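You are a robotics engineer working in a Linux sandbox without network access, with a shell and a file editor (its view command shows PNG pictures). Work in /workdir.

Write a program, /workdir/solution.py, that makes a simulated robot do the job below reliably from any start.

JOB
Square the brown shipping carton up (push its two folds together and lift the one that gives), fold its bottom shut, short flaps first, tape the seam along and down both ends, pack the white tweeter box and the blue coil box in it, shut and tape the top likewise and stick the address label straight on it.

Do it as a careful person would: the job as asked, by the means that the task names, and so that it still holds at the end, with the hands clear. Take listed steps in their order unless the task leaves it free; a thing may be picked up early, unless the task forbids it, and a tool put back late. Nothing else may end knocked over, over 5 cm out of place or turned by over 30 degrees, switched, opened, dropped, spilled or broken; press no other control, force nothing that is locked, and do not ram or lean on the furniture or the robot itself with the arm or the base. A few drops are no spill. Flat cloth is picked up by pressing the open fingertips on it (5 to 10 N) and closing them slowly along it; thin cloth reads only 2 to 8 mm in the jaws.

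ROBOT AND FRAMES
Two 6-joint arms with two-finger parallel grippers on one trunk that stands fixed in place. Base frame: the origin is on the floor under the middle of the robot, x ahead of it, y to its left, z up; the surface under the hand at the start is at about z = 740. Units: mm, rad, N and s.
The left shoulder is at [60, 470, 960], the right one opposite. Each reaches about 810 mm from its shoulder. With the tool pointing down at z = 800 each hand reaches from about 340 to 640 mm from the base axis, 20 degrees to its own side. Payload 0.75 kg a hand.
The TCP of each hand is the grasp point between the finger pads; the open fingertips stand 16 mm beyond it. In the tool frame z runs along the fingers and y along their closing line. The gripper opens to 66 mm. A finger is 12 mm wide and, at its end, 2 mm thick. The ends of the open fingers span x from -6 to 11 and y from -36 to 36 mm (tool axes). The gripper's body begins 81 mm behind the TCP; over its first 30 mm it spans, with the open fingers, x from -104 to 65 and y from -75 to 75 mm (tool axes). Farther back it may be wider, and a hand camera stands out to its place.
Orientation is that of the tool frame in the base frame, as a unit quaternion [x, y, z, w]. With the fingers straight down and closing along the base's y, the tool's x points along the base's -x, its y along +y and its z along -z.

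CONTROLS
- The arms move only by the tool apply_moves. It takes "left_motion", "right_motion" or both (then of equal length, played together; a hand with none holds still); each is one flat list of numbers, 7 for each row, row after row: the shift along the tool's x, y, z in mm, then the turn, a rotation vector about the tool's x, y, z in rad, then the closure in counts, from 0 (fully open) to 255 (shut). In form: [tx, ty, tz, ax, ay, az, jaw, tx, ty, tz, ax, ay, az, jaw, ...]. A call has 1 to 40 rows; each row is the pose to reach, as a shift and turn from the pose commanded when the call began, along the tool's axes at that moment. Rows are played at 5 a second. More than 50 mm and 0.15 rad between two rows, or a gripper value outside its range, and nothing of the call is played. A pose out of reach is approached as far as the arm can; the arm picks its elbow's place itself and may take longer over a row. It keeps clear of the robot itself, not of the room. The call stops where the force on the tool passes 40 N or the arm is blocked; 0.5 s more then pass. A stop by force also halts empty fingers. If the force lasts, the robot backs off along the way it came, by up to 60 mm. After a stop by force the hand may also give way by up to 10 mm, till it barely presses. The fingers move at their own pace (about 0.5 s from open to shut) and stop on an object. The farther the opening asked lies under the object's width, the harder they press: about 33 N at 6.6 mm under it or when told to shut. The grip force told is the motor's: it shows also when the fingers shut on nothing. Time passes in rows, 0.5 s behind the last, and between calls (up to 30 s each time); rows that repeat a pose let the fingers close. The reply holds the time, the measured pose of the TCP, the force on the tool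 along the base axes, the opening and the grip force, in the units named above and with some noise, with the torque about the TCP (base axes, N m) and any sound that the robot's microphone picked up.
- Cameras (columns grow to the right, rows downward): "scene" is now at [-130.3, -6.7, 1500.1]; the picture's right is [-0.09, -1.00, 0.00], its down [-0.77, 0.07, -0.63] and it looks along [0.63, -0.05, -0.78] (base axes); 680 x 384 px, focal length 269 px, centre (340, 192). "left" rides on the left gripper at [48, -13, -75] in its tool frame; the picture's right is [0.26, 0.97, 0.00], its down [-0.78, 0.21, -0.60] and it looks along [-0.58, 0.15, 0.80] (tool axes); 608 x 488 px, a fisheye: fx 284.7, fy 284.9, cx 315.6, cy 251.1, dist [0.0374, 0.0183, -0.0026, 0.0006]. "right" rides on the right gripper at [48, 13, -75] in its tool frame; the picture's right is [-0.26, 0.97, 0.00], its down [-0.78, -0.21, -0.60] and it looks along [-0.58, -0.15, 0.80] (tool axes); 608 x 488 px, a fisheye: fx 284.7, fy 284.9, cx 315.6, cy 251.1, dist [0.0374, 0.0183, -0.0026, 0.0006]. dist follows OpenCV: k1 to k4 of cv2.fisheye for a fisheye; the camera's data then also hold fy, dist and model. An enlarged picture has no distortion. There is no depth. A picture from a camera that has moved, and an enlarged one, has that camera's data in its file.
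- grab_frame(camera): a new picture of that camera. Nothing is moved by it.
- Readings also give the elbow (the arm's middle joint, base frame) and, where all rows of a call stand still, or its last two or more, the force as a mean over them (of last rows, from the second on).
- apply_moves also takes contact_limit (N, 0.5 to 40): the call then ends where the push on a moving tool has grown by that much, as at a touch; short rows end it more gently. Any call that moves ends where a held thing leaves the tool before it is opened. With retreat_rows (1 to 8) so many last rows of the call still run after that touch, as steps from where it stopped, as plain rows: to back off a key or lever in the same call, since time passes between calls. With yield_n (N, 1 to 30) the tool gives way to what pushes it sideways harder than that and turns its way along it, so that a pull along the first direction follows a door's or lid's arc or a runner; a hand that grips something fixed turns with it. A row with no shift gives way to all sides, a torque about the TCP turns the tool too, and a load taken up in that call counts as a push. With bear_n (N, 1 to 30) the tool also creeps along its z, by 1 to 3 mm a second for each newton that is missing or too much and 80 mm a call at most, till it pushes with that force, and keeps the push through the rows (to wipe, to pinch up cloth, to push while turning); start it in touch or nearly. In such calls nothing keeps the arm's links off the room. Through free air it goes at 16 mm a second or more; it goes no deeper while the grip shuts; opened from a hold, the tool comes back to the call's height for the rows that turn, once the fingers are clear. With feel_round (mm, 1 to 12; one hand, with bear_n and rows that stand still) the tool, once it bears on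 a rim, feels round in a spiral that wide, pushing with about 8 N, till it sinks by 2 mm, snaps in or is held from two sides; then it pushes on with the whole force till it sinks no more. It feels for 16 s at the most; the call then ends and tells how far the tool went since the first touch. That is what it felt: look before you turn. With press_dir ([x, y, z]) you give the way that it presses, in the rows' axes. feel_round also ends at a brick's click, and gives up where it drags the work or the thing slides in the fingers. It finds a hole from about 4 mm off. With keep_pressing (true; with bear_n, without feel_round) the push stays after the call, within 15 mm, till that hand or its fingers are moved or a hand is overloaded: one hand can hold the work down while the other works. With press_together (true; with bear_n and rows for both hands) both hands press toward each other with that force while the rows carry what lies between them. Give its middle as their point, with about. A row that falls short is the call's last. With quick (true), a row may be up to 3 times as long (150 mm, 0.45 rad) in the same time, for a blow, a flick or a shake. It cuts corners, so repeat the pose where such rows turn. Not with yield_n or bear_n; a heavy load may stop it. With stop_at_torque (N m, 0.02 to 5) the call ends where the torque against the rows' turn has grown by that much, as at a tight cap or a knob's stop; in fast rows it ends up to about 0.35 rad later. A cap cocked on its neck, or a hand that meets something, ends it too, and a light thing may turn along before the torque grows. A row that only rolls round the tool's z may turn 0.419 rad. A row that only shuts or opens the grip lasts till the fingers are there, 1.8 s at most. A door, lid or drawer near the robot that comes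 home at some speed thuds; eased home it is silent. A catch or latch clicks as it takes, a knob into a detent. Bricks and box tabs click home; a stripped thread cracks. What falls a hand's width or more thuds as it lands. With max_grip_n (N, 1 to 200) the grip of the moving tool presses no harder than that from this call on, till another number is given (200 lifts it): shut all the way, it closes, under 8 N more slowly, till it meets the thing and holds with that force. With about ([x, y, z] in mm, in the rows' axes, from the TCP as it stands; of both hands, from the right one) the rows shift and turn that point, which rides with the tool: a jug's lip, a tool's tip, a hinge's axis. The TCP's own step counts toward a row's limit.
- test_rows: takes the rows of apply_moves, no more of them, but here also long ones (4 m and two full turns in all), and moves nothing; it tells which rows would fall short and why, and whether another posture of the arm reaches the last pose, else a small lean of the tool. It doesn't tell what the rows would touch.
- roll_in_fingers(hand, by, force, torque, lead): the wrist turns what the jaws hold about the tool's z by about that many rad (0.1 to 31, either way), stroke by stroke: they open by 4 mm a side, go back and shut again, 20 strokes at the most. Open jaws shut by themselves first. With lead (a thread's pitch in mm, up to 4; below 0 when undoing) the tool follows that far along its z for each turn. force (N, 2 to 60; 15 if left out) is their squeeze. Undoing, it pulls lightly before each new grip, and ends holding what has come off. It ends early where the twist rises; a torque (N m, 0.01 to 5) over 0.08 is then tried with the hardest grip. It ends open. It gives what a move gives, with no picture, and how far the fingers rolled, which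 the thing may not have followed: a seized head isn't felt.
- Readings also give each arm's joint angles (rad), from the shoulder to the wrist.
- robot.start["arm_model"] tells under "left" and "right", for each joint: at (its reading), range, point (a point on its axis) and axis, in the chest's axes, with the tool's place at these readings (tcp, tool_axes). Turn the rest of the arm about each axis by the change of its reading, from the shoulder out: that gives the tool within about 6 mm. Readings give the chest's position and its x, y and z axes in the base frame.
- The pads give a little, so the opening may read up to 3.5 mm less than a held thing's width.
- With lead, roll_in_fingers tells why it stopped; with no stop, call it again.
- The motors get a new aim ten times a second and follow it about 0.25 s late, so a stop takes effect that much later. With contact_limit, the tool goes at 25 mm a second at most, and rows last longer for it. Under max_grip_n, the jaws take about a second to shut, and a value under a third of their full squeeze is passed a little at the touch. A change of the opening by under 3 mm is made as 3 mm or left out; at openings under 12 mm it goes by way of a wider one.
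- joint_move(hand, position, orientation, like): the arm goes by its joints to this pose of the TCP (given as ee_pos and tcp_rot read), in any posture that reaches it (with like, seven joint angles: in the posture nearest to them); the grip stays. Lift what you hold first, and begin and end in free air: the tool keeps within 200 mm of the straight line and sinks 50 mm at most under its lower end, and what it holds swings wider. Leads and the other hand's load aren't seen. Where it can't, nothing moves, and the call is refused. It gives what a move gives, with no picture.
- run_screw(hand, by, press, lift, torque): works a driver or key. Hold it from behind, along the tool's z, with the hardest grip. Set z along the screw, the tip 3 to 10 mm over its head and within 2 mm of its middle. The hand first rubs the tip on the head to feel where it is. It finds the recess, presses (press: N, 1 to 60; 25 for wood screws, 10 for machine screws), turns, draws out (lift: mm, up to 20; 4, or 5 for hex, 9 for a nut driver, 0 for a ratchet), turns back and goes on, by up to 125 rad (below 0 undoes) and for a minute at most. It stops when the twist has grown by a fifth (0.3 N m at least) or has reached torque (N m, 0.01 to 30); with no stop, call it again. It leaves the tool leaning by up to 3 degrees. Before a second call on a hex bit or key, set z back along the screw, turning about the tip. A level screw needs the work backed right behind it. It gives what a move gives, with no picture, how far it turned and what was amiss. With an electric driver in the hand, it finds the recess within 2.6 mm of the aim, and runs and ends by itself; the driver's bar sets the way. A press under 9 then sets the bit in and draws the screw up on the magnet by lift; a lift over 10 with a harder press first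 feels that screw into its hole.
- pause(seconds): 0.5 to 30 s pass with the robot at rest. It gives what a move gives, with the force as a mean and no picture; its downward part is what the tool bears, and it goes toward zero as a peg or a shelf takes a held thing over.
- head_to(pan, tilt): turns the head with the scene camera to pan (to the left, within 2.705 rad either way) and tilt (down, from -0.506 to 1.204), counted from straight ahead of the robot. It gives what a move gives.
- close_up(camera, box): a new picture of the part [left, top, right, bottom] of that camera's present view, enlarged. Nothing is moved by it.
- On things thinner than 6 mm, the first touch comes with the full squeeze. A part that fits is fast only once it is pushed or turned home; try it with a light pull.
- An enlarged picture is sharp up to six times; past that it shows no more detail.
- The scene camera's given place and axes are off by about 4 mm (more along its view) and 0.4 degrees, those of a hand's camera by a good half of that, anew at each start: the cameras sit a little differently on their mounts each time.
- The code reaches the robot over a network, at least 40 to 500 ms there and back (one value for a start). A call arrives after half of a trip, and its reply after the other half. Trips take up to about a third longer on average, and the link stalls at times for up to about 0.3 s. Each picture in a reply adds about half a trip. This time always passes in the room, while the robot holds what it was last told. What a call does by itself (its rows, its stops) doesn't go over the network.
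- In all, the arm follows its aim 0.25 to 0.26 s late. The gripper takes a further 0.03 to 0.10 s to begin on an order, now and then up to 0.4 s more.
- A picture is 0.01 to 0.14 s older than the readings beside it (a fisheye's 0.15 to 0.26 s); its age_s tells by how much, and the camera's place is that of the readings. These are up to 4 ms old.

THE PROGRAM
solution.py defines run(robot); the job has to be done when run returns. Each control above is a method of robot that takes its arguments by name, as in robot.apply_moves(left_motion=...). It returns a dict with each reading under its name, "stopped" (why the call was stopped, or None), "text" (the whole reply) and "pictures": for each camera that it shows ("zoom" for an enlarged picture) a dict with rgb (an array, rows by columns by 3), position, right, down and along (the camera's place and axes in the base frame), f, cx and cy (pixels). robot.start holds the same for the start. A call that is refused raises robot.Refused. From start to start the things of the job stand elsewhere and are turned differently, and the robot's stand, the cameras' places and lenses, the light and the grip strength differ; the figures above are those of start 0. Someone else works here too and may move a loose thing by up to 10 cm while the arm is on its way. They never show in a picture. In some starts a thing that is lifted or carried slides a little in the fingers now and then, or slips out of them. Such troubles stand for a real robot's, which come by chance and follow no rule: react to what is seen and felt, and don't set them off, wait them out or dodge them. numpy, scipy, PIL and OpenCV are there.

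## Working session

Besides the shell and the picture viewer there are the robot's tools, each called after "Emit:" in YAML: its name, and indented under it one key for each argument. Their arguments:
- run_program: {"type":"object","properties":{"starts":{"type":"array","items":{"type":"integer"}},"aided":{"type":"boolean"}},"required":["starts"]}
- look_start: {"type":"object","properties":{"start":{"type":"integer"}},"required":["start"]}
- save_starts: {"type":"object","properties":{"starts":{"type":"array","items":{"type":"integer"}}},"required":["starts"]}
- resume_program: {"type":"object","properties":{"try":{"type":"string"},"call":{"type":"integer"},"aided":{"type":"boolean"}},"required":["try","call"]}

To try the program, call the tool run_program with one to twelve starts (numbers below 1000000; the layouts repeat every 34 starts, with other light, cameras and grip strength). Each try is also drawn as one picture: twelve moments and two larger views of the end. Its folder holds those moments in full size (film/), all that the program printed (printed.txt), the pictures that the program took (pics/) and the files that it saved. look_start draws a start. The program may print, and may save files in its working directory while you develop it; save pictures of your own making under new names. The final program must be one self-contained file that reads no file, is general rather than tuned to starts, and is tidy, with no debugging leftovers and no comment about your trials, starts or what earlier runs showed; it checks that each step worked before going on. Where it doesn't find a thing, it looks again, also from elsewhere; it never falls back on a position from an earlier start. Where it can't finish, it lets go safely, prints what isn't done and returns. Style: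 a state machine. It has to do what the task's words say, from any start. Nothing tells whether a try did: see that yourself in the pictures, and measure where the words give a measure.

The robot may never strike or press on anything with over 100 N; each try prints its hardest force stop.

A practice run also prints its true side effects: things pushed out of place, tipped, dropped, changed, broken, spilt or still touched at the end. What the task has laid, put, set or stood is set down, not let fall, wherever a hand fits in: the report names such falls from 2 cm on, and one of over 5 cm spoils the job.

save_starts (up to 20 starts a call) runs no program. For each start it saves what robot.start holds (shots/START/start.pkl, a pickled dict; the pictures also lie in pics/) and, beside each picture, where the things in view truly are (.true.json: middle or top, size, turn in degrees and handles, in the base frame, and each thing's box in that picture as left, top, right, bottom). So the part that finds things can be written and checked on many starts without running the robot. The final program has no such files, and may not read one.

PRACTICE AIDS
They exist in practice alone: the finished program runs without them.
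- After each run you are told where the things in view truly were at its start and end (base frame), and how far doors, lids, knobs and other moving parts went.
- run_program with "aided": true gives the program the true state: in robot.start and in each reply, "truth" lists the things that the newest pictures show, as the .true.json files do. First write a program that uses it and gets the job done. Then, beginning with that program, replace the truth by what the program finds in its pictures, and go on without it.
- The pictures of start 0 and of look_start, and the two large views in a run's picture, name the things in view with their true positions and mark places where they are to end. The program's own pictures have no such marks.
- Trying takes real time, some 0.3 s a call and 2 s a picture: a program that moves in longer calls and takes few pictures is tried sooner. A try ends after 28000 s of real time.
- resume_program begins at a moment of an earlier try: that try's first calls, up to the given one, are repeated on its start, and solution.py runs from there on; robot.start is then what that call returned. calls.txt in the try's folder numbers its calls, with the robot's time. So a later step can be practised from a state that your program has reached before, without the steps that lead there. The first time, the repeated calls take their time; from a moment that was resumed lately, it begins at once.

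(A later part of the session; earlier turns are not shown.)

Emit:
run_program:
  starts: [277,270,276,208,280,281,282,283,284,285,286,287]
  aided: true

```text
start 277: the program ran to its end; ended at 1865 s after 882 calls; force stops 0; side effects: none; picture: runs/139_start277/film.png
truly, at the start (base frame, mm): brown shipping carton middle [470.0, -226.0, 742.0], turned -53.0 degrees; white tweeter box middle [432.0, 103.0, 769.0], turned -88.0 degrees; brown shipping carton inside top [435.0, -253.0, 818.0], turned -53.0 degrees; blue coil box middle [438.0, 14.0, 765.0], turned -84.0 degrees; address label middle [584.0, 92.0, 815.0], turned -118.0 degrees; brown shipping carton left bottom flap middle [381.0, -249.0, 748.0], turned to 0.0 degrees (shut 90.0, open 0.0); brown shipping carton front bottom flap middle [399.0, -279.0, 742.0], turned to 0.0 degrees (shut 90.0, open 0.0); brown shipping carton left wall middle [449.0, -198.0, 748.0], turned to 2.0 degrees (shut 90.0, open 0.0); brown shipping carton left top flap middle [517.0, -147.0, 748.0], turned to 0.0 degrees (shut 90.0, open 0.0); brown shipping carton front top flap middle [541.0, -173.0, 742.0], turned to 0.0 degrees (shut 90.0, open 0.0); brown shipping carton back bottom flap middle [489.0, -400.0, 751.0], turned to 0.0 degrees (shut 90.0, open 0.0); orange parts tray middle [435.0, 59.0, 746.0], turned -86.0 degrees; brown shipping carton back wall middle [560.0, -346.0, 751.0], turned to 178.0 degrees (shut 90.0, open 0.0); brown shipping carton back top flap middle [631.0, -293.0, 751.0], turned to 0.0 degrees (shut 90.0, open 0.0); label feeder middle [607.0, 79.0, 777.0], turned -118.0 degrees
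truly, at the end (base frame, mm): brown shipping carton middle [449.0, -186.0, 792.0], turned -94.0 degrees; address label middle [345.0, -180.0, 845.0], turned 175.0 degrees; lid middle [-30.0, -730.0, 973.0], turned 90.0 degrees; spray can middle [-30.0, -730.0, 889.0], turned 90.0 degrees; orange parts tray middle [434.0, 58.0, 746.0], turned -87.0 degrees; brown shipping carton left wall middle [380.0, -69.0, 792.0], turned to 89.9 degrees (shut 90.0, open 0.0); brown shipping carton left top flap middle [378.0, -107.0, 839.0], turned to 89.9 degrees (shut 90.0, open 0.0); red tape gun middle [584.0, -655.0, 769.0], turned -2.0 degrees; glue bottle middle [-30.0, -930.0, 887.0], turned -180.0 degrees
truly, parts that move: brown shipping carton left bottom flap turns from 90 (shut) to 0 (open) degrees: 0 at the start, 0 to 157.3 on the way, 89.7 at the end; brown shipping carton front bottom flap turns from 90 (shut) to 0 (open) degrees: 0 at the start, 0 to 90.3 on the way, 90 at the end; brown shipping carton left wall turns from 90 (shut) to 0 (open) degrees: 2 at the start, 2 to 135 on the way, 89.9 at the end; brown shipping carton left top flap turns from 90 (shut) to 0 (open) degrees: 0 at the start, -1.2 to 158.1 on the way, 89.9 at the end; brown shipping carton front top flap turns from 90 (shut) to 0 (open) degrees: 0 at the start, -0.9 to 90.3 on the way, 90 at the end; brown shipping carton back bottom flap turns from 90 (shut) to 0 (open) degrees: 0 at the start, -33.6 to 90.3 on the way, 90 at the end; brown shipping carton back wall turns from 90 (shut) to 0 (open) degrees: 178 at the start, 45 to 178 on the way, 90.1 at the end; brown shipping carton back top flap turns from 90 (shut) to 0 (open) degrees: 0 at the start, -31.1 to 90.3 on the way,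 90.2 at the end
survey 0 | make_room 62 | lay_out 88 | push_open 103 | raise_fold 140 | overbend 142 | stand_up 167 | fold_short 194 | fold_long 230 | hold_flaps 248 | take_gun 275 | tape 288 | check_tape 313 | hold_flaps 316 | take_gun 397 | tape 409 | check_tape 434 | lay_over 437 | stand_up2 463 | pack2 491 | pack2 527 | fold_short2 543 | fold_long2 599 | hold_flaps2 620 | take_gun2 642 | tape2 655 | check_tape2 680 | hold_flaps2 683 | take_gun2 761 | tape2 774 | check_tape2 799 | take_label2 802 | lay_label2 815 | press_label2 841 | tidy_up2 869 | The job is done.
calls 882

start 270: the program ran to its end; ended at 2018 s after 932 calls; force stops 0; side effects: none; picture: runs/139_start270/film.png
truly, at the start (base frame, mm): brown shipping carton middle [411.0, -246.0, 742.0], turned -82.0 degrees; white tweeter box middle [403.0, 23.0, 769.0], turned 178.0 degrees; brown shipping carton inside top [367.0, -252.0, 818.0], turned -82.0 degrees; blue coil box middle [313.0, 23.0, 765.0], turned -178.0 degrees; address label middle [515.0, -22.0, 815.0], turned -104.0 degrees; orange parts tray middle [358.0, 23.0, 746.0], turned 180.0 degrees; brown shipping carton back bottom flap middle [344.0, -407.0, 751.0], turned to 0.0 degrees (shut 90.0, open 0.0); label feeder middle [541.0, -29.0, 777.0], turned -104.0 degrees; brown shipping carton front bottom flap middle [323.0, -258.0, 742.0], turned to 0.0 degrees (shut 90.0, open 0.0); brown shipping carton left bottom flap middle [322.0, -223.0, 748.0], turned to 0.0 degrees (shut 90.0, open 0.0); brown shipping carton back wall middle [432.0, -394.0, 751.0], turned to 178.0 degrees (shut 90.0, open 0.0); brown shipping carton left wall middle [406.0, -211.0, 748.0], turned to 2.0 degrees (shut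 90.0, open 0.0); brown shipping carton back top flap middle [520.0, -382.0, 751.0], turned to 0.0 degrees (shut 90.0, open 0.0); brown shipping carton front top flap middle [499.0, -234.0, 742.0], turned to 0.0 degrees (shut 90.0, open 0.0); brown shipping carton left top flap middle [490.0, -199.0, 748.0], turned to 0.0 degrees (shut 90.0, open 0.0); red tape gun middle [409.0, -647.0, 769.0], turned -2.0 degrees
truly, at the end (base frame, mm): brown shipping carton middle [420.0, -196.0, 792.0], turned -94.0 degrees; address label middle [318.0, -189.0, 845.0], turned 175.0 degrees; red tape gun middle [406.0, -647.0, 769.0], turned -1.0 degrees; orange parts tray middle [364.0, 22.0, 746.0], turned -180.0 degrees; brown shipping carton left wall middle [351.0, -79.0, 792.0], turned to 89.9 degrees (shut 90.0, open 0.0); brown shipping carton left top flap middle [348.0, -117.0, 839.0], turned to 90.0 degrees (shut 90.0, open 0.0); lid middle [-130.0, -730.0, 973.0], turned 90.0 degrees
truly, parts that move: brown shipping carton back bottom flap turns from 90 (shut) to 0 (open) degrees: 0 at the start, -31.5 to 90.3 on the way, 90 at the end; brown shipping carton front bottom flap turns from 90 (shut) to 0 (open) degrees: 0 at the start, 0 to 90.3 on the way, 90 at the end; brown shipping carton left bottom flap turns from 90 (shut) to 0 (open) degrees: 0 at the start, 0 to 160.5 on the way, 89.7 at the end; brown shipping carton back wall turns from 90 (shut) to 0 (open) degrees: 178 at the start, 45 to 178 on the way, 90.1 at the end; brown shipping carton left wall turns from 90 (shut) to 0 (open) degrees: 2 at the start, 2 to 135 on the way, 89.9 at the end; brown shipping carton back top flap turns from 90 (shut) to 0 (open) degrees: 0 at the start, -31.4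 to 90.3 on the way, 90.3 at the end; brown shipping carton front top flap turns from 90 (shut) to 0 (open) degrees: 0 at the start, -2.4 to 90.3 on the way, 90.2 at the end; brown shipping carton left top flap turns from 90 (shut) to 0 (open) degrees: 0 at the start, 0 to 160 on the way, 90 at the end
survey 0 | make_room 61 | lay_out 87 | push_open 102 | raise_fold 133 | overbend 135 | stand_up 158 | fold_short 185 | fold_long 201 | hold_flaps 218 | take_gun 238 | tape 251 | check_tape 276 | hold_flaps 279 | take_gun 364 | tape 377 | check_tape 402 | lay_over 405 | stand_up2 430 | pack2 457 | pack2 499 | fold_short2 515 | fold_long2 552 | hold_flaps2 568 | take_gun2 594 | take_gun: the right hand has lost what it held
find_gun2 612 | hold_flaps2 619 | take_gun2 639 | tape2 650 | check_tape2 675 | check_tape: the tape does not cover the seam and the end
hold_flaps2 682 | take_gun2 697 | tape2 708 | check_tape2 733 | hold_flaps2 736 | take_gun2 813 | tape2 826 | check_tape2 851 | take_label2 854 | lay_label2 868 | press_label2 892 | tidy_up2 913 | The job is done.
calls 932

start 276: the program ran to its end; ended at 3442 s after 1639 calls; force stops 1, the hardest at 40 N; side effects: ship tray was pushed out of place; picture: runs/139_start276/film.png
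truly, at the start (base frame, mm): brown shipping carton middle [342.0, -371.0, 742.0], turned -65.0 degrees; white tweeter box middle [304.0, -81.0, 769.0], turned 77.0 degrees; brown shipping carton inside top [301.0, -390.0, 818.0], turned -65.0 degrees; blue coil box middle [322.0, 7.0, 765.0], turned 81.0 degrees; address label middle [461.0, -99.0, 815.0], turned -80.0 degrees; orange parts tray middle [313.0, -37.0, 746.0], turned 79.0 degrees; label feeder middle [487.0, -94.0, 777.0], turned -80.0 degrees; brown shipping carton left wall middle [327.0, -340.0, 748.0], turned to 2.0 degrees (shut 90.0, open 0.0); brown shipping carton back wall middle [405.0, -507.0, 751.0], turned to 178.0 degrees (shut 90.0, open 0.0); brown shipping carton front bottom flap middle [261.0, -409.0, 742.0], turned to 0.0 degrees (shut 90.0, open 0.0); brown shipping carton left bottom flap middle [250.0, -376.0, 748.0], turned to 0.0 degrees (shut 90.0, open 0.0); brown shipping carton front top flap middle [422.0, -334.0, 742.0], turned to 0.0 degrees (shut 90.0, open 0.0); brown shipping carton back bottom flap middle [325.0, -545.0, 751.0], turned to 0.0 degrees (shut 90.0, open 0.0); brown shipping carton left top flap middle [403.0, -304.0, 748.0], turned to 0.0 degrees (shut 90.0, open 0.0); brown shipping carton back top flap middle [486.0, -469.0, 751.0], turned to 0.0 degrees (shut 90.0, open 0.0); red tape gun middle [345.0, -723.0, 769.0], turned 5.0 degrees
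truly, at the end (base frame, mm): brown shipping carton middle [386.0, -228.0, 793.0], turned -59.0 degrees; address label middle [461.0, -98.0, 815.0], turned -80.0 degrees; red tape gun middle [343.0, -725.0, 769.0], turned 4.0 degrees; orange parts tray middle [299.0, 28.0, 746.0], turned 80.0 degrees
truly, parts that move: brown shipping carton left wall turns from 90 (shut) to 0 (open) degrees: 2 at the start, 2 to 135 on the way, 90.2 at the end; brown shipping carton back wall turns from 90 (shut) to 0 (open) degrees: 178 at the start, 45 to 178 on the way, 89.8 at the end; brown shipping carton front bottom flap turns from 90 (shut) to 0 (open) degrees: 0 at the start, -0.9 to 90.3 on the way, 90 at the end; brown shipping carton left bottom flap turns from 90 (shut) to 0 (open) degrees: 0 at the start, 0 to 160.3 on the way, 89.7 at the end; brown shipping carton front top flap turns from 90 (shut) to 0 (open) degrees: 0 at the start, -2.1 to 90.4 on the way, 89.9 at the end; brown shipping carton back bottom flap turns from 90 (shut) to 0 (open) degrees: 0 at the start, -31.3 to 90.3 on the way, 90 at the end; brown shipping carton left top flap turns from 90 (shut) to 0 (open) degrees: 0 at the start, 0 to 157.4 on the way, 89.7 at the end; brown shipping carton back top flap turns from 90 (shut) to 0 (open) degrees: 0 at the start, -32 to 90.3 on the way, 90 at the end
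survey 0 | make_room 61 | lay_out 86 | push_open 161 | raise_fold 198 | overbend 200 | stand_up 221 | fold_short 248 | fold_long 305 | hold_flaps 326 | take_gun 376 | tape 389 | check_tape 415 | hold_flaps 418 | take_gun 544 | tape 557 | check_tape 583 | lay_over 586 | stand_up2 612 | pack2 640 | pack2 676 | fold_short2 693 | fold_long2 733 | hold_flaps2 751 | take_gun2 777 | tape2 789 | check_tape2 814 | hold_flaps2 817 | hold_flaps: stopped in row 3 (left hand): the force on the tool passed its limit at 40 N (the readings are from after the stop); the commanded pose is now the measured one
hold_flaps2 871 | take_gun2 1133 | tape2 1145 | check_tape2 1170 | take_label2 1173 | take_label: the label feeder does not stay in its place
find_label2 1231 | take_label2 1234 | take_label: the label feeder does not stay in its place
find_label2 1289 | take_label2 1292 | take_label: the label feeder does not stay in its place
find_label2 1347 | take_label2 1350 | take_label: the label feeder does not stay in its place
find_label2 1405 | take_label2 1408 | take_label: the label feeder does not stay in its place
find_label2 1463 | take_label2 1466 | take_label: the label feeder does not stay in its place
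find_label2 1522 | take_label2 1525 | take_label: the label feeder does not stay in its place
find_label2 1581 | take_label2 1584 | take_label: the label feeder does not stay in its place
calls 1639

start 208: the program ran to its end; ended at 1097 s after 572 calls; force stops 0; side effects: ship tray was pushed out of place; ship carton is still touched; picture: runs/139_start208/film.png
truly, at the start (base frame, mm): brown shipping carton middle [342.0, -371.0, 742.0], turned -65.0 degrees; white tweeter box middle [304.0, -81.0, 769.0], turned 77.0 degrees; brown shipping carton inside top [301.0, -390.0, 818.0], turned -65.0 degrees; blue coil box middle [322.0, 7.0, 765.0], turned 81.0 degrees; address label middle [461.0, -99.0, 815.0], turned -80.0 degrees; orange parts tray middle [313.0, -37.0, 746.0], turned 79.0 degrees; label feeder middle [487.0, -94.0, 777.0], turned -80.0 degrees; brown shipping carton left wall middle [327.0, -340.0, 748.0], turned to 2.0 degrees (shut 90.0, open 0.0); brown shipping carton left bottom flap middle [250.0, -376.0, 748.0], turned to 0.0 degrees (shut 90.0, open 0.0); brown shipping carton front bottom flap middle [261.0, -409.0, 742.0], turned to 0.0 degrees (shut 90.0, open 0.0); brown shipping carton back wall middle [405.0, -507.0, 751.0], turned to 178.0 degrees (shut 90.0, open 0.0); brown shipping carton back bottom flap middle [325.0, -545.0, 751.0], turned to 0.0 degrees (shut 90.0, open 0.0); brown shipping carton left top flap middle [403.0, -304.0, 748.0], turned to 0.0 degrees (shut 90.0, open 0.0); brown shipping carton front top flap middle [422.0, -334.0, 742.0], turned to 0.0 degrees (shut 90.0, open 0.0); brown shipping carton back top flap middle [486.0, -469.0, 751.0], turned to 0.0 degrees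 (shut 90.0, open 0.0); red tape gun middle [345.0, -723.0, 769.0], turned 5.0 degrees
truly, at the end (base frame, mm): brown shipping carton middle [205.0, -220.0, 813.0], turned -90.0 degrees; white tweeter box middle [301.0, -13.0, 769.0], turned 81.0 degrees; brown shipping carton inside top [213.0, -220.0, 901.0], turned -90.0 degrees; blue coil box middle [319.0, 71.0, 765.0], turned 80.0 degrees; address label middle [461.0, -98.0, 815.0], turned -80.0 degrees; red tape gun middle [345.0, -723.0, 769.0], turned 5.0 degrees; orange parts tray middle [310.0, 27.0, 746.0], turned 78.0 degrees; brown shipping carton left bottom flap middle [181.0, -113.0, 925.0], turned to 0.3 degrees (shut 90.0, open 0.0); brown shipping carton left wall middle [250.0, -113.0, 876.0], turned to 86.3 degrees (shut 90.0, open 0.0); brown shipping carton right bottom flap middle [180.0, -337.0, 925.0], turned to -0.1 degrees (shut 90.0, open 0.0); brown shipping carton right wall middle [250.0, -337.0, 875.0], turned to 86.3 degrees (shut 90.0, open 0.0); brown shipping carton left top flap middle [319.0, -114.0, 826.0], turned to 1.1 degrees (shut 90.0, open 0.0)
truly, parts that move: brown shipping carton left wall turns from 90 (shut) to 0 (open) degrees: 2 at the start, 2 to 135 on the way, 86.3 at the end; brown shipping carton left bottom flap turns from 90 (shut) to 0 (open) degrees: 0 at the start, 0 to 0.4 on the way, 0.3 at the end; brown shipping carton front bottom flap turns from 90 (shut) to 0 (open) degrees: 0 at the start, -11.5 to 3 on the way, -11.3 at the end; brown shipping carton back wall turns from 90 (shut) to 0 (open) degrees: 178 at the start, 45 to 178 on the way, 93.7 at the end; brown shipping carton back bottom flap turns from 90 (shut) to 0 (open) degrees: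 0 at the start, -32.3 to 0 on the way, -16.3 at the end; brown shipping carton left top flap turns from 90 (shut) to 0 (open) degrees: 0 at the start, 0 to 9.9 on the way, 1.1 at the end; brown shipping carton front top flap turns from 90 (shut) to 0 (open) degrees: 0 at the start, 0 to 1.8 on the way, 1.8 at the end; brown shipping carton back top flap turns from 90 (shut) to 0 (open) degrees: 0 at the start, -4.4 to 0.5 on the way, -0.8 at the end
survey 0 | make_room 61 | lay_out 87 | push_open 187 | raise_fold 223 | overbend 225 | stand_up 245 | stand_up: the carton does not stand
find_carton 266 | find_carton: the carton cannot be found
find_carton 302 | find_carton: the carton cannot be found
find_carton 338 | find_carton: the carton cannot be found
find_carton 374 | find_carton: the carton cannot be found
find_carton 410 | find_carton: the carton cannot be found
find_carton 446 | fold_long 480 | fold_long: the carton cannot be found
find_carton 497 | find_carton: the carton cannot be found
find_carton 533 | fold_long 555 | fold_long: the carton cannot be found
calls 572

start 280: the program ran to its end; ended at 1798 s after 795 calls; force stops 0; side effects: none; picture: runs/139_start280/film.png
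truly, at the start (base frame, mm): brown shipping carton middle [475.0, -317.0, 742.0], turned -77.0 degrees; white tweeter box middle [393.0, -10.0, 769.0], turned 169.0 degrees; brown shipping carton inside top [431.0, -327.0, 818.0], turned -77.0 degrees; blue coil box middle [304.0, 4.0, 765.0], turned 173.0 degrees; address label middle [513.0, 36.0, 815.0], turned -88.0 degrees; orange parts tray middle [348.0, -3.0, 746.0], turned 171.0 degrees; brown shipping carton left bottom flap middle [384.0, -302.0, 748.0], turned to 0.0 degrees (shut 90.0, open 0.0); brown shipping carton front bottom flap middle [388.0, -337.0, 742.0], turned to 0.0 degrees (shut 90.0, open 0.0); brown shipping carton left wall middle [467.0, -283.0, 748.0], turned to 2.0 degrees (shut 90.0, open 0.0); brown shipping carton back bottom flap middle [422.0, -483.0, 751.0], turned to 0.0 degrees (shut 90.0, open 0.0); label feeder middle [539.0, 36.0, 777.0], turned -88.0 degrees; brown shipping carton back wall middle [508.0, -463.0, 751.0], turned to 178.0 degrees (shut 90.0, open 0.0); brown shipping carton left top flap middle [549.0, -263.0, 748.0], turned to 0.0 degrees (shut 90.0, open 0.0); brown shipping carton front top flap middle [561.0, -297.0, 742.0], turned to 0.0 degrees (shut 90.0, open 0.0); brown shipping carton back top flap middle [595.0, -443.0, 751.0], turned to 0.0 degrees (shut 90.0, open 0.0); red tape gun middle [459.0, -668.0, 769.0], turned 6.0 degrees
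truly, at the end (base frame, mm): brown shipping carton middle [425.0, -197.0, 792.0], turned -95.0 degrees; address label middle [323.0, -191.0, 845.0], turned 175.0 degrees; red tape gun middle [459.0, -667.0, 769.0], turned 6.0 degrees; orange parts tray middle [355.0, -2.0, 746.0], turned 172.0 degrees; brown shipping carton left wall middle [357.0, -79.0, 792.0], turned to 89.8 degrees (shut 90.0, open 0.0); brown shipping carton left top flap middle [354.0, -117.0, 839.0], turned to 90.0 degrees (shut 90.0, open 0.0); lid middle [-130.0, -730.0, 973.0], turned 90.0 degrees; label feeder middle [539.0, 36.0, 777.0], turned -88.0 degrees
truly, parts that move: brown shipping carton left bottom flap turns from 90 (shut) to 0 (open) degrees: 0 at the start, 0 to 157 on the way, 89.7 at the end; brown shipping carton front bottom flap turns from 90 (shut) to 0 (open) degrees: 0 at the start, 0 to 90.4 on the way, 90 at the end; brown shipping carton left wall turns from 90 (shut) to 0 (open) degrees: 2 at the start, 2 to 135 on the way, 89.8 at the end; brown shipping carton back bottom flap turns from 90 (shut) to 0 (open) degrees: 0 at the start, -29.7 to 90.3 on the way, 90 at the end; brown shipping carton back wall turns from 90 (shut) to 0 (open) degrees: 178 at the start, 45 to 178 on the way, 90.2 at the end; brown shipping carton left top flap turns from 90 (shut) to 0 (open) degrees: 0 at the start, 0 to 159.6 on the way, 90 at the end; brown shipping carton front top flap turns from 90 (shut) to 0 (open) degrees: 0 at the start, -1.4 to 90.3 on the way, 90.1 at the end; brown shipping carton back top flap turns from 90 (shut) to 0 (open) degrees: 0 at the start, -31.4 to 90.3 on the way, 90.3 at the end
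survey 0 | make_room 61 | lay_out 86 | push_open 100 | raise_fold 133 | overbend 135 | stand_up 157 | fold_short 184 | fold_long 200 | hold_flaps 218 | take_gun 244 | tape 256 | check_tape 281 | hold_flaps 284 | take_gun 343 | tape 356 | check_tape 381 | lay_over 384 | stand_up2 409 | pack2 435 | pack2 453 | fold_short2 471 | fold_long2 506 | hold_flaps2 526 | take_gun2 548 | tape2 561 | check_tape2 586 | hold_flaps2 589 | take_gun2 666 | tape2 679 | check_tape2 704 | take_label2 707 | lay_label2 720 | press_label2 747 | tidy_up2 776 | The job is done.
calls 795

start 281: the program ran to its end; ended at 2040 s after 882 calls; force stops 0; side effects: none; picture: runs/139_start281/film.png
truly, at the start (base frame, mm): brown shipping carton middle [461.0, -216.0, 742.0], turned -87.0 degrees; white tweeter box middle [335.0, 0.0, 769.0], turned 68.0 degrees; brown shipping carton inside top [416.0, -219.0, 818.0], turned -87.0 degrees; blue coil box middle [365.0, 84.0, 765.0], turned 72.0 degrees; address label middle [515.0, 49.0, 815.0], turned -105.0 degrees; brown shipping carton back bottom flap middle [380.0, -371.0, 751.0], turned to 0.0 degrees (shut 90.0, open 0.0); brown shipping carton back wall middle [469.0, -366.0, 751.0], turned to 178.0 degrees (shut 90.0, open 0.0); brown shipping carton front bottom flap middle [372.0, -221.0, 742.0], turned to 0.0 degrees (shut 90.0, open 0.0); brown shipping carton left bottom flap middle [374.0, -186.0, 748.0], turned to 0.0 degrees (shut 90.0, open 0.0); brown shipping carton left wall middle [459.0, -181.0, 748.0], turned to 2.0 degrees (shut 90.0, open 0.0); brown shipping carton back top flap middle [558.0, -361.0, 751.0], turned to 0.0 degrees (shut 90.0, open 0.0); orange parts tray middle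 [350.0, 42.0, 746.0], turned 70.0 degrees; brown shipping carton front top flap middle [549.0, -211.0, 742.0], turned to 0.0 degrees (shut 90.0, open 0.0); brown shipping carton left top flap middle [543.0, -177.0, 748.0], turned to 0.0 degrees (shut 90.0, open 0.0); label feeder middle [540.0, 43.0, 777.0], turned -105.0 degrees; carton leaflet middle [739.0, -275.0, 873.0], turned -92.0 degrees
truly, at the end (base frame, mm): brown shipping carton middle [423.0, -184.0, 792.0], turned -94.0 degrees; address label middle [322.0, -181.0, 845.0], turned 175.0 degrees; red tape gun middle [414.0, -621.0, 769.0], turned 10.0 degrees; orange parts tray middle [352.0, 44.0, 746.0], turned 71.0 degrees; brown shipping carton left wall middle [353.0, -69.0, 792.0], turned to 88.7 degrees (shut 90.0, open 0.0); brown shipping carton left top flap middle [352.0, -107.0, 839.0], turned to 90.0 degrees (shut 90.0, open 0.0); label feeder middle [540.0, 43.0, 777.0], turned -105.0 degrees
truly, parts that move: brown shipping carton back bottom flap turns from 90 (shut) to 0 (open) degrees: 0 at the start, -31 to 90.3 on the way, 90 at the end; brown shipping carton back wall turns from 90 (shut) to 0 (open) degrees: 178 at the start, 45 to 178 on the way, 91.3 at the end; brown shipping carton front bottom flap turns from 90 (shut) to 0 (open) degrees: 0 at the start, 0 to 90.3 on the way, 90 at the end; brown shipping carton left bottom flap turns from 90 (shut) to 0 (open) degrees: 0 at the start, 0 to 160.9 on the way, 89.7 at the end; brown shipping carton left wall turns from 90 (shut) to 0 (open) degrees: 2 at the start, 2 to 135 on the way, 88.7 at the end; brown shipping carton back top flap turns from 90 (shut) to 0 (open) degrees: 0 at the start, -31.5 to 90.3 on the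 way, 90.3 at the end; brown shipping carton front top flap turns from 90 (shut) to 0 (open) degrees: 0 at the start, -1.7 to 90.3 on the way, 90 at the end; brown shipping carton left top flap turns from 90 (shut) to 0 (open) degrees: 0 at the start, 0 to 157.4 on the way, 90 at the end
survey 0 | make_room 61 | lay_out 86 | push_open 113 | raise_fold 149 | overbend 151 | stand_up 173 | fold_short 200 | fold_long 214 | hold_flaps 231 | take_gun 256 | tape 269 | check_tape 294 | hold_flaps 297 | take_gun 371 | tape 384 | check_tape 409 | lay_over 412 | stand_up2 435 | pack2 465 | pack2 500 | fold_short2 518 | fold_long2 575 | hold_flaps2 593 | take_gun2 618 | tape2 631 | check_tape2 656 | hold_flaps2 659 | take_gun2 761 | tape2 774 | check_tape2 799 | take_label2 802 | lay_label2 815 | press_label2 838 | tidy_up2 867 | The job is done.
calls 882

start 282: the program ran to its end; ended at 2110 s after 903 calls; force stops 0; side effects: none; picture: runs/139_start282/film.png
truly, at the start (base frame, mm): white tweeter box middle [372.0, -56.0, 769.0], turned 95.0 degrees; brown shipping carton inside top [391.0, -248.0, 818.0], turned -114.0 degrees; blue coil box middle [361.0, 33.0, 765.0], turned 99.0 degrees; address label middle [508.0, 36.0, 815.0], turned -100.0 degrees; orange parts tray middle [366.0, -11.0, 746.0], turned 97.0 degrees; brown shipping carton back wall middle [372.0, -403.0, 751.0], turned to 178.0 degrees (shut 90.0, open 0.0); brown shipping carton back bottom flap middle [290.0, -367.0, 751.0], turned to 0.0 degrees (shut 90.0, open 0.0); brown shipping carton back top flap middle [453.0, -439.0, 751.0], turned to 0.0 degrees (shut 90.0, open 0.0); brown shipping carton front bottom flap middle [351.0, -230.0, 742.0], turned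 to 0.0 degrees (shut 90.0, open 0.0); brown shipping carton left wall middle [446.0, -234.0, 748.0], turned to 2.0 degrees (shut 90.0, open 0.0); brown shipping carton left bottom flap middle [368.0, -200.0, 748.0], turned to 0.0 degrees (shut 90.0, open 0.0); brown shipping carton front top flap middle [513.0, -302.0, 742.0], turned to 0.0 degrees (shut 90.0, open 0.0); brown shipping carton left top flap middle [524.0, -268.0, 748.0], turned to 0.0 degrees (shut 90.0, open 0.0); label feeder middle [533.0, 31.0, 777.0], turned -100.0 degrees; red tape gun middle [461.0, -651.0, 769.0], turned 21.0 degrees; carton leaflet middle [753.0, -289.0, 873.0], turned -91.0 degrees
truly, at the end (base frame, mm): brown shipping carton middle [429.0, -232.0, 792.0], turned -93.0 degrees; address label middle [328.0, -230.0, 845.0], turned 177.0 degrees; red tape gun middle [458.0, -647.0, 769.0], turned 20.0 degrees; orange parts tray middle [363.0, -14.0, 746.0], turned 96.0 degrees; lid middle [-130.0, -730.0, 973.0], turned 90.0 degrees; label feeder middle [534.0, 31.0, 777.0], turned -100.0 degrees; brown shipping carton left wall middle [357.0, -119.0, 792.0], turned to 88.5 degrees (shut 90.0, open 0.0)
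truly, parts that move: brown shipping carton back wall turns from 90 (shut) to 0 (open) degrees: 178 at the start, 45 to 178 on the way, 91.5 at the end; brown shipping carton back bottom flap turns from 90 (shut) to 0 (open) degrees: 0 at the start, -31.5 to 90.3 on the way, 90 at the end; brown shipping carton back top flap turns from 90 (shut) to 0 (open) degrees: 0 at the start, -31.1 to 90.3 on the way, 90.3 at the end; brown shipping carton front bottom flap turns from 90 (shut) to 0 (open) degrees: 0 at the start, 0 to 90.3 on the way, 90 at the end; brown shipping carton left wall turns from 90 (shut) to 0 (open) degrees: 2 at the start, 2 to 135 on the way, 88.5 at the end; brown shipping carton left bottom flap turns from 90 (shut) to 0 (open) degrees: 0 at the start, 0 to 160 on the way, 89.7 at the end; brown shipping carton front top flap turns from 90 (shut) to 0 (open) degrees: 0 at the start, -1.5 to 90.3 on the way, 90 at the end; brown shipping carton left top flap turns from 90 (shut) to 0 (open) degrees: 0 at the start, 0 to 158.7 on the way, 90 at the end
survey 0 | make_room 61 | lay_out 85 | push_open 110 | raise_fold 146 | overbend 148 | stand_up 171 | fold_short 197 | fold_long 213 | hold_flaps 230 | take_gun 256 | tape 269 | check_tape 294 | hold_flaps 297 | take_gun 378 | tape 391 | check_tape 416 | lay_over 419 | stand_up2 444 | pack2 470 | pack2 508 | fold_short2 526 | fold_long2 584 | hold_flaps2 603 | take_gun2 629 | tape2 642 | check_tape2 667 | hold_flaps2 670 | take_gun2 778 | tape2 791 | check_tape2 816 | take_label2 819 | lay_label2 834 | press_label2 860 | tidy_up2 889 | The job is done.
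calls 903

start 283: the program ran to its end; ended at 2042 s after 830 calls; force stops 0; side effects: none; picture: runs/139_start283/film.png
truly, at the start (base frame, mm): white tweeter box middle [424.0, -78.0, 769.0], turned -170.0 degrees; brown shipping carton inside top [382.0, -333.0, 818.0], turned -98.0 degrees; blue coil box middle [336.0, -97.0, 765.0], turned -166.0 degrees; address label middle [556.0, -23.0, 815.0], turned -85.0 degrees; orange parts tray middle [380.0, -88.0, 746.0], turned -168.0 degrees; brown shipping carton back bottom flap middle [317.0, -475.0, 751.0], turned to 0.0 degrees (shut 90.0, open 0.0); brown shipping carton back wall middle [405.0, -487.0, 751.0], turned to 178.0 degrees (shut 90.0, open 0.0); brown shipping carton left bottom flap middle [346.0, -292.0, 748.0], turned to 0.0 degrees (shut 90.0, open 0.0); brown shipping carton back top flap middle [494.0, -499.0, 751.0], turned to 0.0 degrees (shut 90.0, open 0.0); brown shipping carton front bottom flap middle [338.0, -327.0, 742.0], turned to 0.0 degrees (shut 90.0, open 0.0); label feeder middle [582.0, -21.0, 777.0], turned -85.0 degrees; brown shipping carton left wall middle [431.0, -304.0, 748.0], turned to 2.0 degrees (shut 90.0, open 0.0); brown shipping carton front top flap middle [514.0, -351.0, 742.0], turned to 0.0 degrees (shut 90.0, open 0.0); brown shipping carton left top flap middle [515.0, -315.0, 748.0], turned to 0.0 degrees (shut 90.0, open 0.0); red tape gun middle [535.0, -711.0, 769.0], turned 22.0 degrees
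truly, at the end (base frame, mm): brown shipping carton middle [263.0, -290.0, 792.0], turned 90.0 degrees; white tweeter box middle [422.0, -71.0, 769.0], turned -165.0 degrees; blue coil box middle [333.0, -93.0, 765.0], turned -166.0 degrees; address label middle [556.0, -23.0, 815.0], turned -85.0 degrees; brown shipping carton left top flap middle [341.0, -402.0, 877.0], turned to 0.5 degrees (shut 90.0, open 0.0); lid middle [-80.0, -780.0, 973.0], turned 90.0 degrees; red tape gun middle [534.0, -713.0, 769.0], turned 22.0 degrees; spray can middle [-80.0, -780.0, 889.0], turned 90.0 degrees; brown shipping carton left wall middle [341.0, -402.0, 792.0], turned to 90.4 degrees (shut 90.0, open 0.0)
truly, parts that move: brown shipping carton back bottom flap turns from 90 (shut) to 0 (open) degrees: 0 at the start, -27.1 to 90.3 on the way, 90.2 at the end; brown shipping carton back wall turns from 90 (shut) to 0 (open) degrees: 178 at the start, 45 to 178 on the way, 89.6 at the end; brown shipping carton left bottom flap turns from 90 (shut) to 0 (open) degrees: 0 at the start, 0 to 159.8 on the way, 89.9 at the end; brown shipping carton back top flap turns from 90 (shut) to 0 (open) degrees: 0 at the start, -29 to 2.3 on the way, -8.9 at the end; brown shipping carton front bottom flap turns from 90 (shut) to 0 (open) degrees: 0 at the start, 0 to 90.3 on the way, 90.2 at the end; brown shipping carton left wall turns from 90 (shut) to 0 (open) degrees: 2 at the start, 2 to 135 on the way, 90.4 at the end; brown shipping carton front top flap turns from 90 (shut) to 0 (open) degrees: 0 at the start, -2.4 to 2 on the way, 0.6 at the end; brown shipping carton left top flap turns from 90 (shut) to 0 (open) degrees: 0 at the start, -2.3 to 1.3 on the way, 0.5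 at the end
survey 0 | make_room 61 | lay_out 86 | push_open 134 | raise_fold 168 | overbend 170 | stand_up 192 | fold_short 215 | fold_long 229 | hold_flaps 251 | take_gun 277 | tape 289 | check_tape 314 | hold_flaps 317 | take_gun 396 | tape 409 | check_tape 434 | lay_over 437 | stand_up2 463 | pack2 490 | pack: the white is out of reach
pack2 515 | pack: the white does not stay in its place
pack2 572 | pack: the white does not stay in its place
pack2 612 | pack: the white does not stay in its place
pack2 652 | pack: the white does not stay in its place
pack2 692 | pack: the white does not stay in its place
pack2 732 | pack: the white does not stay in its place
pack2 772 | pack: the white does not stay in its place
tidy_up2 812 | Not done: pack the boxes, shut the top, stick the label on straight.
calls 830

start 284: the program ran to its end; ended at 2225 s after 985 calls; force stops 0; side effects: none; picture: runs/139_start284/film.png
truly, at the start (base frame, mm): white tweeter box middle [329.0, -28.0, 769.0], turned 88.0 degrees; brown shipping carton inside top [424.0, -372.0, 818.0], turned 85.0 degrees; blue coil box middle [328.0, 62.0, 765.0], turned 92.0 degrees; address label middle [465.0, 41.0, 815.0], turned -83.0 degrees; orange parts tray middle [328.0, 17.0, 746.0], turned 90.0 degrees; brown shipping carton right top flap middle [309.0, -177.0, 744.0], turned to -0.0 degrees (shut 90.0, open 0.0); label feeder middle [491.0, 44.0, 777.0], turned -83.0 degrees; brown shipping carton back top flap middle [303.0, -212.0, 751.0], turned to 0.0 degrees (shut 90.0, open 0.0); brown shipping carton front top flap middle [291.0, -361.0, 742.0], turned to 0.0 degrees (shut 90.0, open 0.0); brown shipping carton left top flap middle [292.0,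 -397.0, 748.0], turned to 0.0 degrees (shut 90.0, open 0.0); brown shipping carton left wall middle [376.0, -404.0, 748.0], turned to 2.0 degrees (shut 90.0, open 0.0); brown shipping carton back wall middle [391.0, -219.0, 751.0], turned to 178.0 degrees (shut 90.0, open 0.0); brown shipping carton left bottom flap middle [461.0, -410.0, 748.0], turned to 0.0 degrees (shut 90.0, open 0.0); brown shipping carton front bottom flap middle [468.0, -376.0, 742.0], turned to 0.0 degrees (shut 90.0, open 0.0); brown shipping carton back bottom flap middle [480.0, -226.0, 751.0], turned to 0.0 degrees (shut 90.0, open 0.0); carton leaflet middle [683.0, -281.0, 873.0], turned -88.0 degrees
truly, at the end (base frame, mm): brown shipping carton middle [425.0, -200.0, 792.0], turned -94.0 degrees; address label middle [320.0, -197.0, 845.0], turned 176.0 degrees; red tape gun middle [365.0, -680.0, 769.0], turned 19.0 degrees; orange parts tray middle [328.0, 17.0, 746.0], turned 90.0 degrees; label feeder middle [491.0, 44.0, 777.0], turned -83.0 degrees; brown shipping carton left wall middle [356.0, -84.0, 792.0], turned to 89.2 degrees (shut 90.0, open 0.0); brown shipping carton left top flap middle [354.0, -122.0, 839.0], turned to 90.0 degrees (shut 90.0, open 0.0)
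truly, parts that move: brown shipping carton right top flap turns from 90 (shut) to 0 (open) degrees: -0 at the start, -0.1 to 160 on the way, 90 at the end; brown shipping carton back top flap turns from 90 (shut) to 0 (open) degrees: 0 at the start, -31 to 90.3 on the way, 90.3 at the end; brown shipping carton front top flap turns from 90 (shut) to 0 (open) degrees: 0 at the start, -3.3 to 90.3 on the way, 90 at the end; brown shipping carton left top flap turns from 90 (shut) to 0 (open) degrees: 0 at the start, 0 to 158 on the way, 90 at the end; brown shipping carton left wall turns from 90 (shut) to 0 (open) degrees: 2 at the start, 2 to 135 on the way, 89.2 at the end; brown shipping carton back wall turns from 90 (shut) to 0 (open) degrees: 178 at the start, 45 to 178 on the way, 90.8 at the end; brown shipping carton left bottom flap turns from 90 (shut) to 0 (open) degrees: 0 at the start, 0 to 153.6 on the way, 89.7 at the end; brown shipping carton front bottom flap turns from 90 (shut) to 0 (open) degrees: 0 at the start, -0.1 to 90.3 on the way, 90 at the end
survey 0 | make_room 61 | lay_out 86 | lay_out: the fingertips do not meet the carton
lay_out 200 | push_open 220 | raise_fold 259 | overbend 261 | stand_up 277 | fold_short 304 | fold_long 320 | hold_flaps 342 | take_gun 370 | tape 383 | check_tape 408 | hold_flaps 411 | take_gun 488 | tape 501 | check_tape 526 | lay_over 529 | stand_up2 553 | pack2 582 | pack2 620 | fold_short2 638 | fold_long2 693 | hold_flaps2 712 | take_gun2 734 | tape2 747 | check_tape2 772 | hold_flaps2 775 | take_gun2 857 | tape2 870 | check_tape2 895 | take_label2 898 | lay_label2 912 | press_label2 938 | tidy_up2 969 | The job is done.
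calls 985

start 285: the program ran to its end; ended at 1869 s after 886 calls; force stops 0; side effects: none; picture: runs/139_start285/film.png
truly, at the start (base frame, mm): brown shipping carton middle [377.0, -223.0, 742.0], turned -97.0 degrees; white tweeter box middle [327.0, 71.0, 769.0], turned -93.0 degrees; brown shipping carton inside top [333.0, -218.0, 818.0], turned -97.0 degrees; blue coil box middle [326.0, -19.0, 765.0], turned -89.0 degrees; address label middle [490.0, -5.0, 815.0], turned -83.0 degrees; orange parts tray middle [326.0, 26.0, 746.0], turned -91.0 degrees; label feeder middle [516.0, -2.0, 777.0], turned -83.0 degrees; brown shipping carton back wall middle [360.0, -372.0, 751.0], turned to 178.0 degrees (shut 90.0, open 0.0); brown shipping carton back bottom flap middle [271.0, -361.0, 751.0], turned to 0.0 degrees (shut 90.0, open 0.0); brown shipping carton left bottom flap middle [297.0, -178.0, 748.0], turned to 0.0 degrees (shut 90.0, open 0.0); brown shipping carton left wall middle [381.0, -188.0, 748.0], turned to 2.0 degrees (shut 90.0, open 0.0); brown shipping carton back top flap middle [448.0, -382.0, 751.0], turned to 0.0 degrees (shut 90.0, open 0.0); brown shipping carton front bottom flap middle [289.0, -212.0, 742.0], turned to 0.0 degrees (shut 90.0, open 0.0); brown shipping carton left top flap middle [465.0, -198.0, 748.0], turned to 0.0 degrees (shut 90.0, open 0.0); brown shipping carton front top flap middle [465.0, -233.0, 742.0], turned to 0.0 degrees (shut 90.0, open 0.0); red tape gun middle [405.0, -640.0, 769.0], turned 1.0 degrees
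truly, at the end (base frame, mm): brown shipping carton middle [416.0, -173.0, 792.0], turned -75.0 degrees; address label middle [319.0, -201.0, 845.0], turned -164.0 degrees; red tape gun middle [405.0, -639.0, 769.0], turned 2.0 degrees; orange parts tray middle [333.0, 30.0, 746.0], turned -89.0 degrees; brown shipping carton left wall middle [313.0, -85.0, 792.0], turned to 89.8 degrees (shut 90.0, open 0.0); brown shipping carton left top flap middle [323.0, -121.0, 839.0], turned to 90.0 degrees (shut 90.0, open 0.0); lid middle [-130.0, -730.0, 973.0], turned 90.0 degrees; label feeder middle [516.0, -3.0, 777.0], turned -83.0 degrees
truly, parts that move: brown shipping carton back wall turns from 90 (shut) to 0 (open) degrees: 178 at the start, 45 to 178 on the way, 90.2 at the end; brown shipping carton back bottom flap turns from 90 (shut) to 0 (open) degrees: 0 at the start, -30.7 to 90.3 on the way, 90 at the end; brown shipping carton left bottom flap turns from 90 (shut) to 0 (open) degrees: 0 at the start, 0 to 160.3 on the way, 89.7 at the end; brown shipping carton left wall turns from 90 (shut) to 0 (open) degrees: 2 at the start, 2 to 135 on the way, 89.8 at the end; brown shipping carton back top flap turns from 90 (shut) to 0 (open) degrees: 0 at the start, -31 to 90.3 on the way, 90.3 at the end; brown shipping carton front bottom flap turns from 90 (shut) to 0 (open) degrees: 0 at the start, -0.1 to 90.3 on the way, 90 at the end; brown shipping carton left top flap turns from 90 (shut) to 0 (open) degrees: 0 at the start, 0 to 157.9 on the way, 90 at the end; brown shipping carton front top flap turns from 90 (shut) to 0 (open) degrees: 0 at the start, -2.4 to 90.3 on the way, 90.1 at the end
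survey 0 | make_room 61 | lay_out 84 | push_open 114 | raise_fold 150 | overbend 152 | stand_up 173 | fold_short 201 | fold_long 216 | hold_flaps 235 | take_gun 255 | tape 268 | check_tape 293 | hold_flaps 296 | take_gun 377 | tape 390 | check_tape 415 | lay_over 418 | stand_up2 443 | pack2 470 | pack2 508 | fold_short2 525 | fold_long2 579 | hold_flaps2 596 | take_gun2 618 | tape2 631 | check_tape2 656 | hold_flaps2 659 | take_gun2 735 | tape2 748 | check_tape2 773 | take_label2 776 | lay_label2 816 | press_label2 841 | tidy_up2 870 | The job is done.
calls 886

start 286: the program ran to its end; ended at 2019 s after 857 calls; force stops 0; side effects: none; picture: runs/139_start286/film.png
truly, at the start (base frame, mm): brown shipping carton middle [406.0, -313.0, 742.0], turned -94.0 degrees; white tweeter box middle [380.0, 17.0, 769.0], turned -167.0 degrees; brown shipping carton inside top [362.0, -310.0, 818.0], turned -94.0 degrees; blue coil box middle [292.0, -5.0, 765.0], turned -163.0 degrees; address label middle [508.0, -14.0, 815.0], turned -101.0 degrees; orange parts tray middle [336.0, 6.0, 746.0], turned -165.0 degrees; brown shipping carton back bottom flap middle [307.0, -456.0, 751.0], turned to 0.0 degrees (shut 90.0, open 0.0); brown shipping carton front bottom flap middle [318.0, -307.0, 742.0], turned to 0.0 degrees (shut 90.0, open 0.0); brown shipping carton left bottom flap middle [324.0, -272.0, 748.0], turned to 0.0 degrees (shut 90.0, open 0.0); brown shipping carton back wall middle [395.0, -463.0, 751.0], turned to 178.0 degrees (shut 90.0, open 0.0); brown shipping carton left wall middle [409.0, -278.0, 748.0], turned to 2.0 degrees (shut 90.0, open 0.0); label feeder middle [533.0, -19.0, 777.0], turned -101.0 degrees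; brown shipping carton back top flap middle [484.0, -469.0, 751.0], turned to 0.0 degrees (shut 90.0, open 0.0); brown shipping carton front top flap middle [495.0, -320.0, 742.0], turned to 0.0 degrees (shut 90.0, open 0.0); brown shipping carton left top flap middle [494.0, -285.0, 748.0], turned to 0.0 degrees (shut 90.0, open 0.0)
truly, at the end (base frame, mm): brown shipping carton middle [426.0, -198.0, 792.0], turned -92.0 degrees; address label middle [325.0, -186.0, 845.0], turned 176.0 degrees; red tape gun middle [459.0, -742.0, 769.0], turned 9.0 degrees; orange parts tray middle [336.0, 9.0, 746.0], turned -167.0 degrees; brown shipping carton left wall middle [353.0, -82.0, 792.0], turned to 91.5 degrees (shut 90.0, open 0.0); brown shipping carton left top flap middle [351.0, -120.0, 839.0], turned to 90.0 degrees (shut 90.0, open 0.0); lid middle [-130.0, -780.0, 973.0], turned 90.0 degrees
truly, parts that move: brown shipping carton back bottom flap turns from 90 (shut) to 0 (open) degrees: 0 at the start, -32.1 to 90.3 on the way, 90 at the end; brown shipping carton front bottom flap turns from 90 (shut) to 0 (open) degrees: 0 at the start, 0 to 90.3 on the way, 90 at the end; brown shipping carton left bottom flap turns from 90 (shut) to 0 (open) degrees: 0 at the start, 0 to 156.9 on the way, 89.7 at the end; brown shipping carton back wall turns from 90 (shut) to 0 (open) degrees: 178 at the start, 45 to 178 on the way, 88.5 at the end; brown shipping carton left wall turns from 90 (shut) to 0 (open) degrees: 2 at the start, 2 to 135 on the way, 91.5 at the end; brown shipping carton back top flap turns from 90 (shut) to 0 (open) degrees: 0 at the start, -31.3 to 90.3 on the way, 90.3 at the end; brown shipping carton front top flap turns from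 90 (shut) to 0 (open) degrees: 0 at the start, -2.4 to 90.3 on the way, 90.2 at the end; brown shipping carton left top flap turns from 90 (shut) to 0 (open) degrees: 0 at the start, 0 to 160.6 on the way, 90 at the end
survey 0 | make_room 61 | lay_out 87 | push_open 134 | raise_fold 167 | overbend 169 | stand_up 190 | fold_short 217 | fold_long 231 | hold_flaps 249 | take_gun 273 | tape 286 | check_tape 311 | hold_flaps 314 | take_gun 397 | tape 410 | check_tape 435 | lay_over 438 | stand_up2 463 | pack2 491 | pack2 526 | fold_short2 543 | fold_long2 578 | hold_flaps2 595 | take_gun2 621 | tape2 633 | check_tape2 658 | hold_flaps2 661 | take_gun2 737 | tape2 750 | check_tape2 775 | take_label2 778 | lay_label2 793 | press_label2 814 | tidy_up2 843 | The job is done.
calls 857

start 287: the program ran to its end; ended at 1997 s after 900 calls; force stops 0; side effects: none; picture: runs/139_start287/film.png
truly, at the start (base frame, mm): white tweeter box middle [335.0, -65.0, 769.0], turned 96.0 degrees; brown shipping carton inside top [411.0, -275.0, 818.0], turned -127.0 degrees; blue coil box middle [322.0, 24.0, 765.0], turned 100.0 degrees; address label middle [498.0, 46.0, 815.0], turned -63.0 degrees; orange parts tray middle [329.0, -20.0, 746.0], turned 98.0 degrees; brown shipping carton back wall middle [355.0, -421.0, 751.0], turned to 178.0 degrees (shut 90.0, open 0.0); brown shipping carton back top flap middle [426.0, -475.0, 751.0], turned to 0.0 degrees (shut 90.0, open 0.0); brown shipping carton left wall middle [467.0, -274.0, 748.0], turned to 2.0 degrees (shut 90.0, open 0.0); brown shipping carton front top flap middle [517.0, -356.0, 742.0], turned to 0.0 degrees (shut 90.0, open 0.0); brown shipping carton left top flap middle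 [535.0, -326.0, 748.0], turned to 0.0 degrees (shut 90.0, open 0.0); brown shipping carton back bottom flap middle [285.0, -367.0, 751.0], turned to 0.0 degrees (shut 90.0, open 0.0); label feeder middle [521.0, 57.0, 777.0], turned -63.0 degrees; brown shipping carton front bottom flap middle [375.0, -248.0, 742.0], turned to 0.0 degrees (shut 90.0, open 0.0); brown shipping carton left bottom flap middle [400.0, -223.0, 748.0], turned to 0.0 degrees (shut 90.0, open 0.0); brown shipping carton right bottom flap middle [267.0, -398.0, 744.0], turned to -0.0 degrees (shut 90.0, open 0.0); red tape gun middle [418.0, -704.0, 769.0], turned 8.0 degrees
truly, at the end (base frame, mm): brown shipping carton middle [387.0, -223.0, 792.0], turned -86.0 degrees; address label middle [286.0, -239.0, 845.0], turned -176.0 degrees; red tape gun middle [418.0, -707.0, 769.0], turned 8.0 degrees; orange parts tray middle [329.0, -18.0, 746.0], turned 94.0 degrees; label feeder middle [521.0, 57.0, 777.0], turned -63.0 degrees; lid middle [-130.0, -730.0, 973.0], turned 90.0 degrees; brown shipping carton left wall middle [303.0, -117.0, 792.0], turned to 89.2 degrees (shut 90.0, open 0.0); brown shipping carton left top flap middle [306.0, -155.0, 839.0], turned to 90.0 degrees (shut 90.0, open 0.0)
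truly, parts that move: brown shipping carton back wall turns from 90 (shut) to 0 (open) degrees: 178 at the start, 45 to 178 on the way, 90.9 at the end; brown shipping carton back top flap turns from 90 (shut) to 0 (open) degrees: 0 at the start, -31 to 90.3 on the way, 90.3 at the end; brown shipping carton left wall turns from 90 (shut) to 0 (open) degrees: 2 at the start, 2 to 135 on the way, 89.2 at the end; brown shipping carton front top flap turns from 90 (shut) to 0 (open) degrees: 0 at the start, -0.9 to 90.3 on the way, 90 at the end; brown shipping carton left top flap turns from 90 (shut) to 0 (open) degrees: 0 at the start, 0 to 155.9 on the way, 90 at the end; brown shipping carton back bottom flap turns from 90 (shut) to 0 (open) degrees: 0 at the start, -29.9 to 90.3 on the way, 90 at the end; brown shipping carton front bottom flap turns from 90 (shut) to 0 (open) degrees: 0 at the start, 0 to 90.4 on the way, 90 at the end; brown shipping carton left bottom flap turns from 90 (shut) to 0 (open) degrees: 0 at the start, 0 to 155.7 on the way, 89.7 at the end
survey 0 | make_room 61 | lay_out 84 | push_open 124 | raise_fold 154 | overbend 156 | stand_up 176 | fold_short 200 | fold_long 214 | hold_flaps 231 | take_gun 254 | tape 266 | check_tape 291 | hold_flaps 294 | take_gun 380 | tape 393 | check_tape 418 | lay_over 421 | stand_up2 446 | pack2 473 | pack2 511 | fold_short2 529 | fold_long2 584 | hold_flaps2 605 | take_gun2 629 | tape2 641 | check_tape2 666 | hold_flaps2 669 | take_gun2 751 | tape2 764 | check_tape2 789 | take_label2 792 | lay_label2 829 | press_label2 854 | tidy_up2 886 | The job is done.
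calls 900
```

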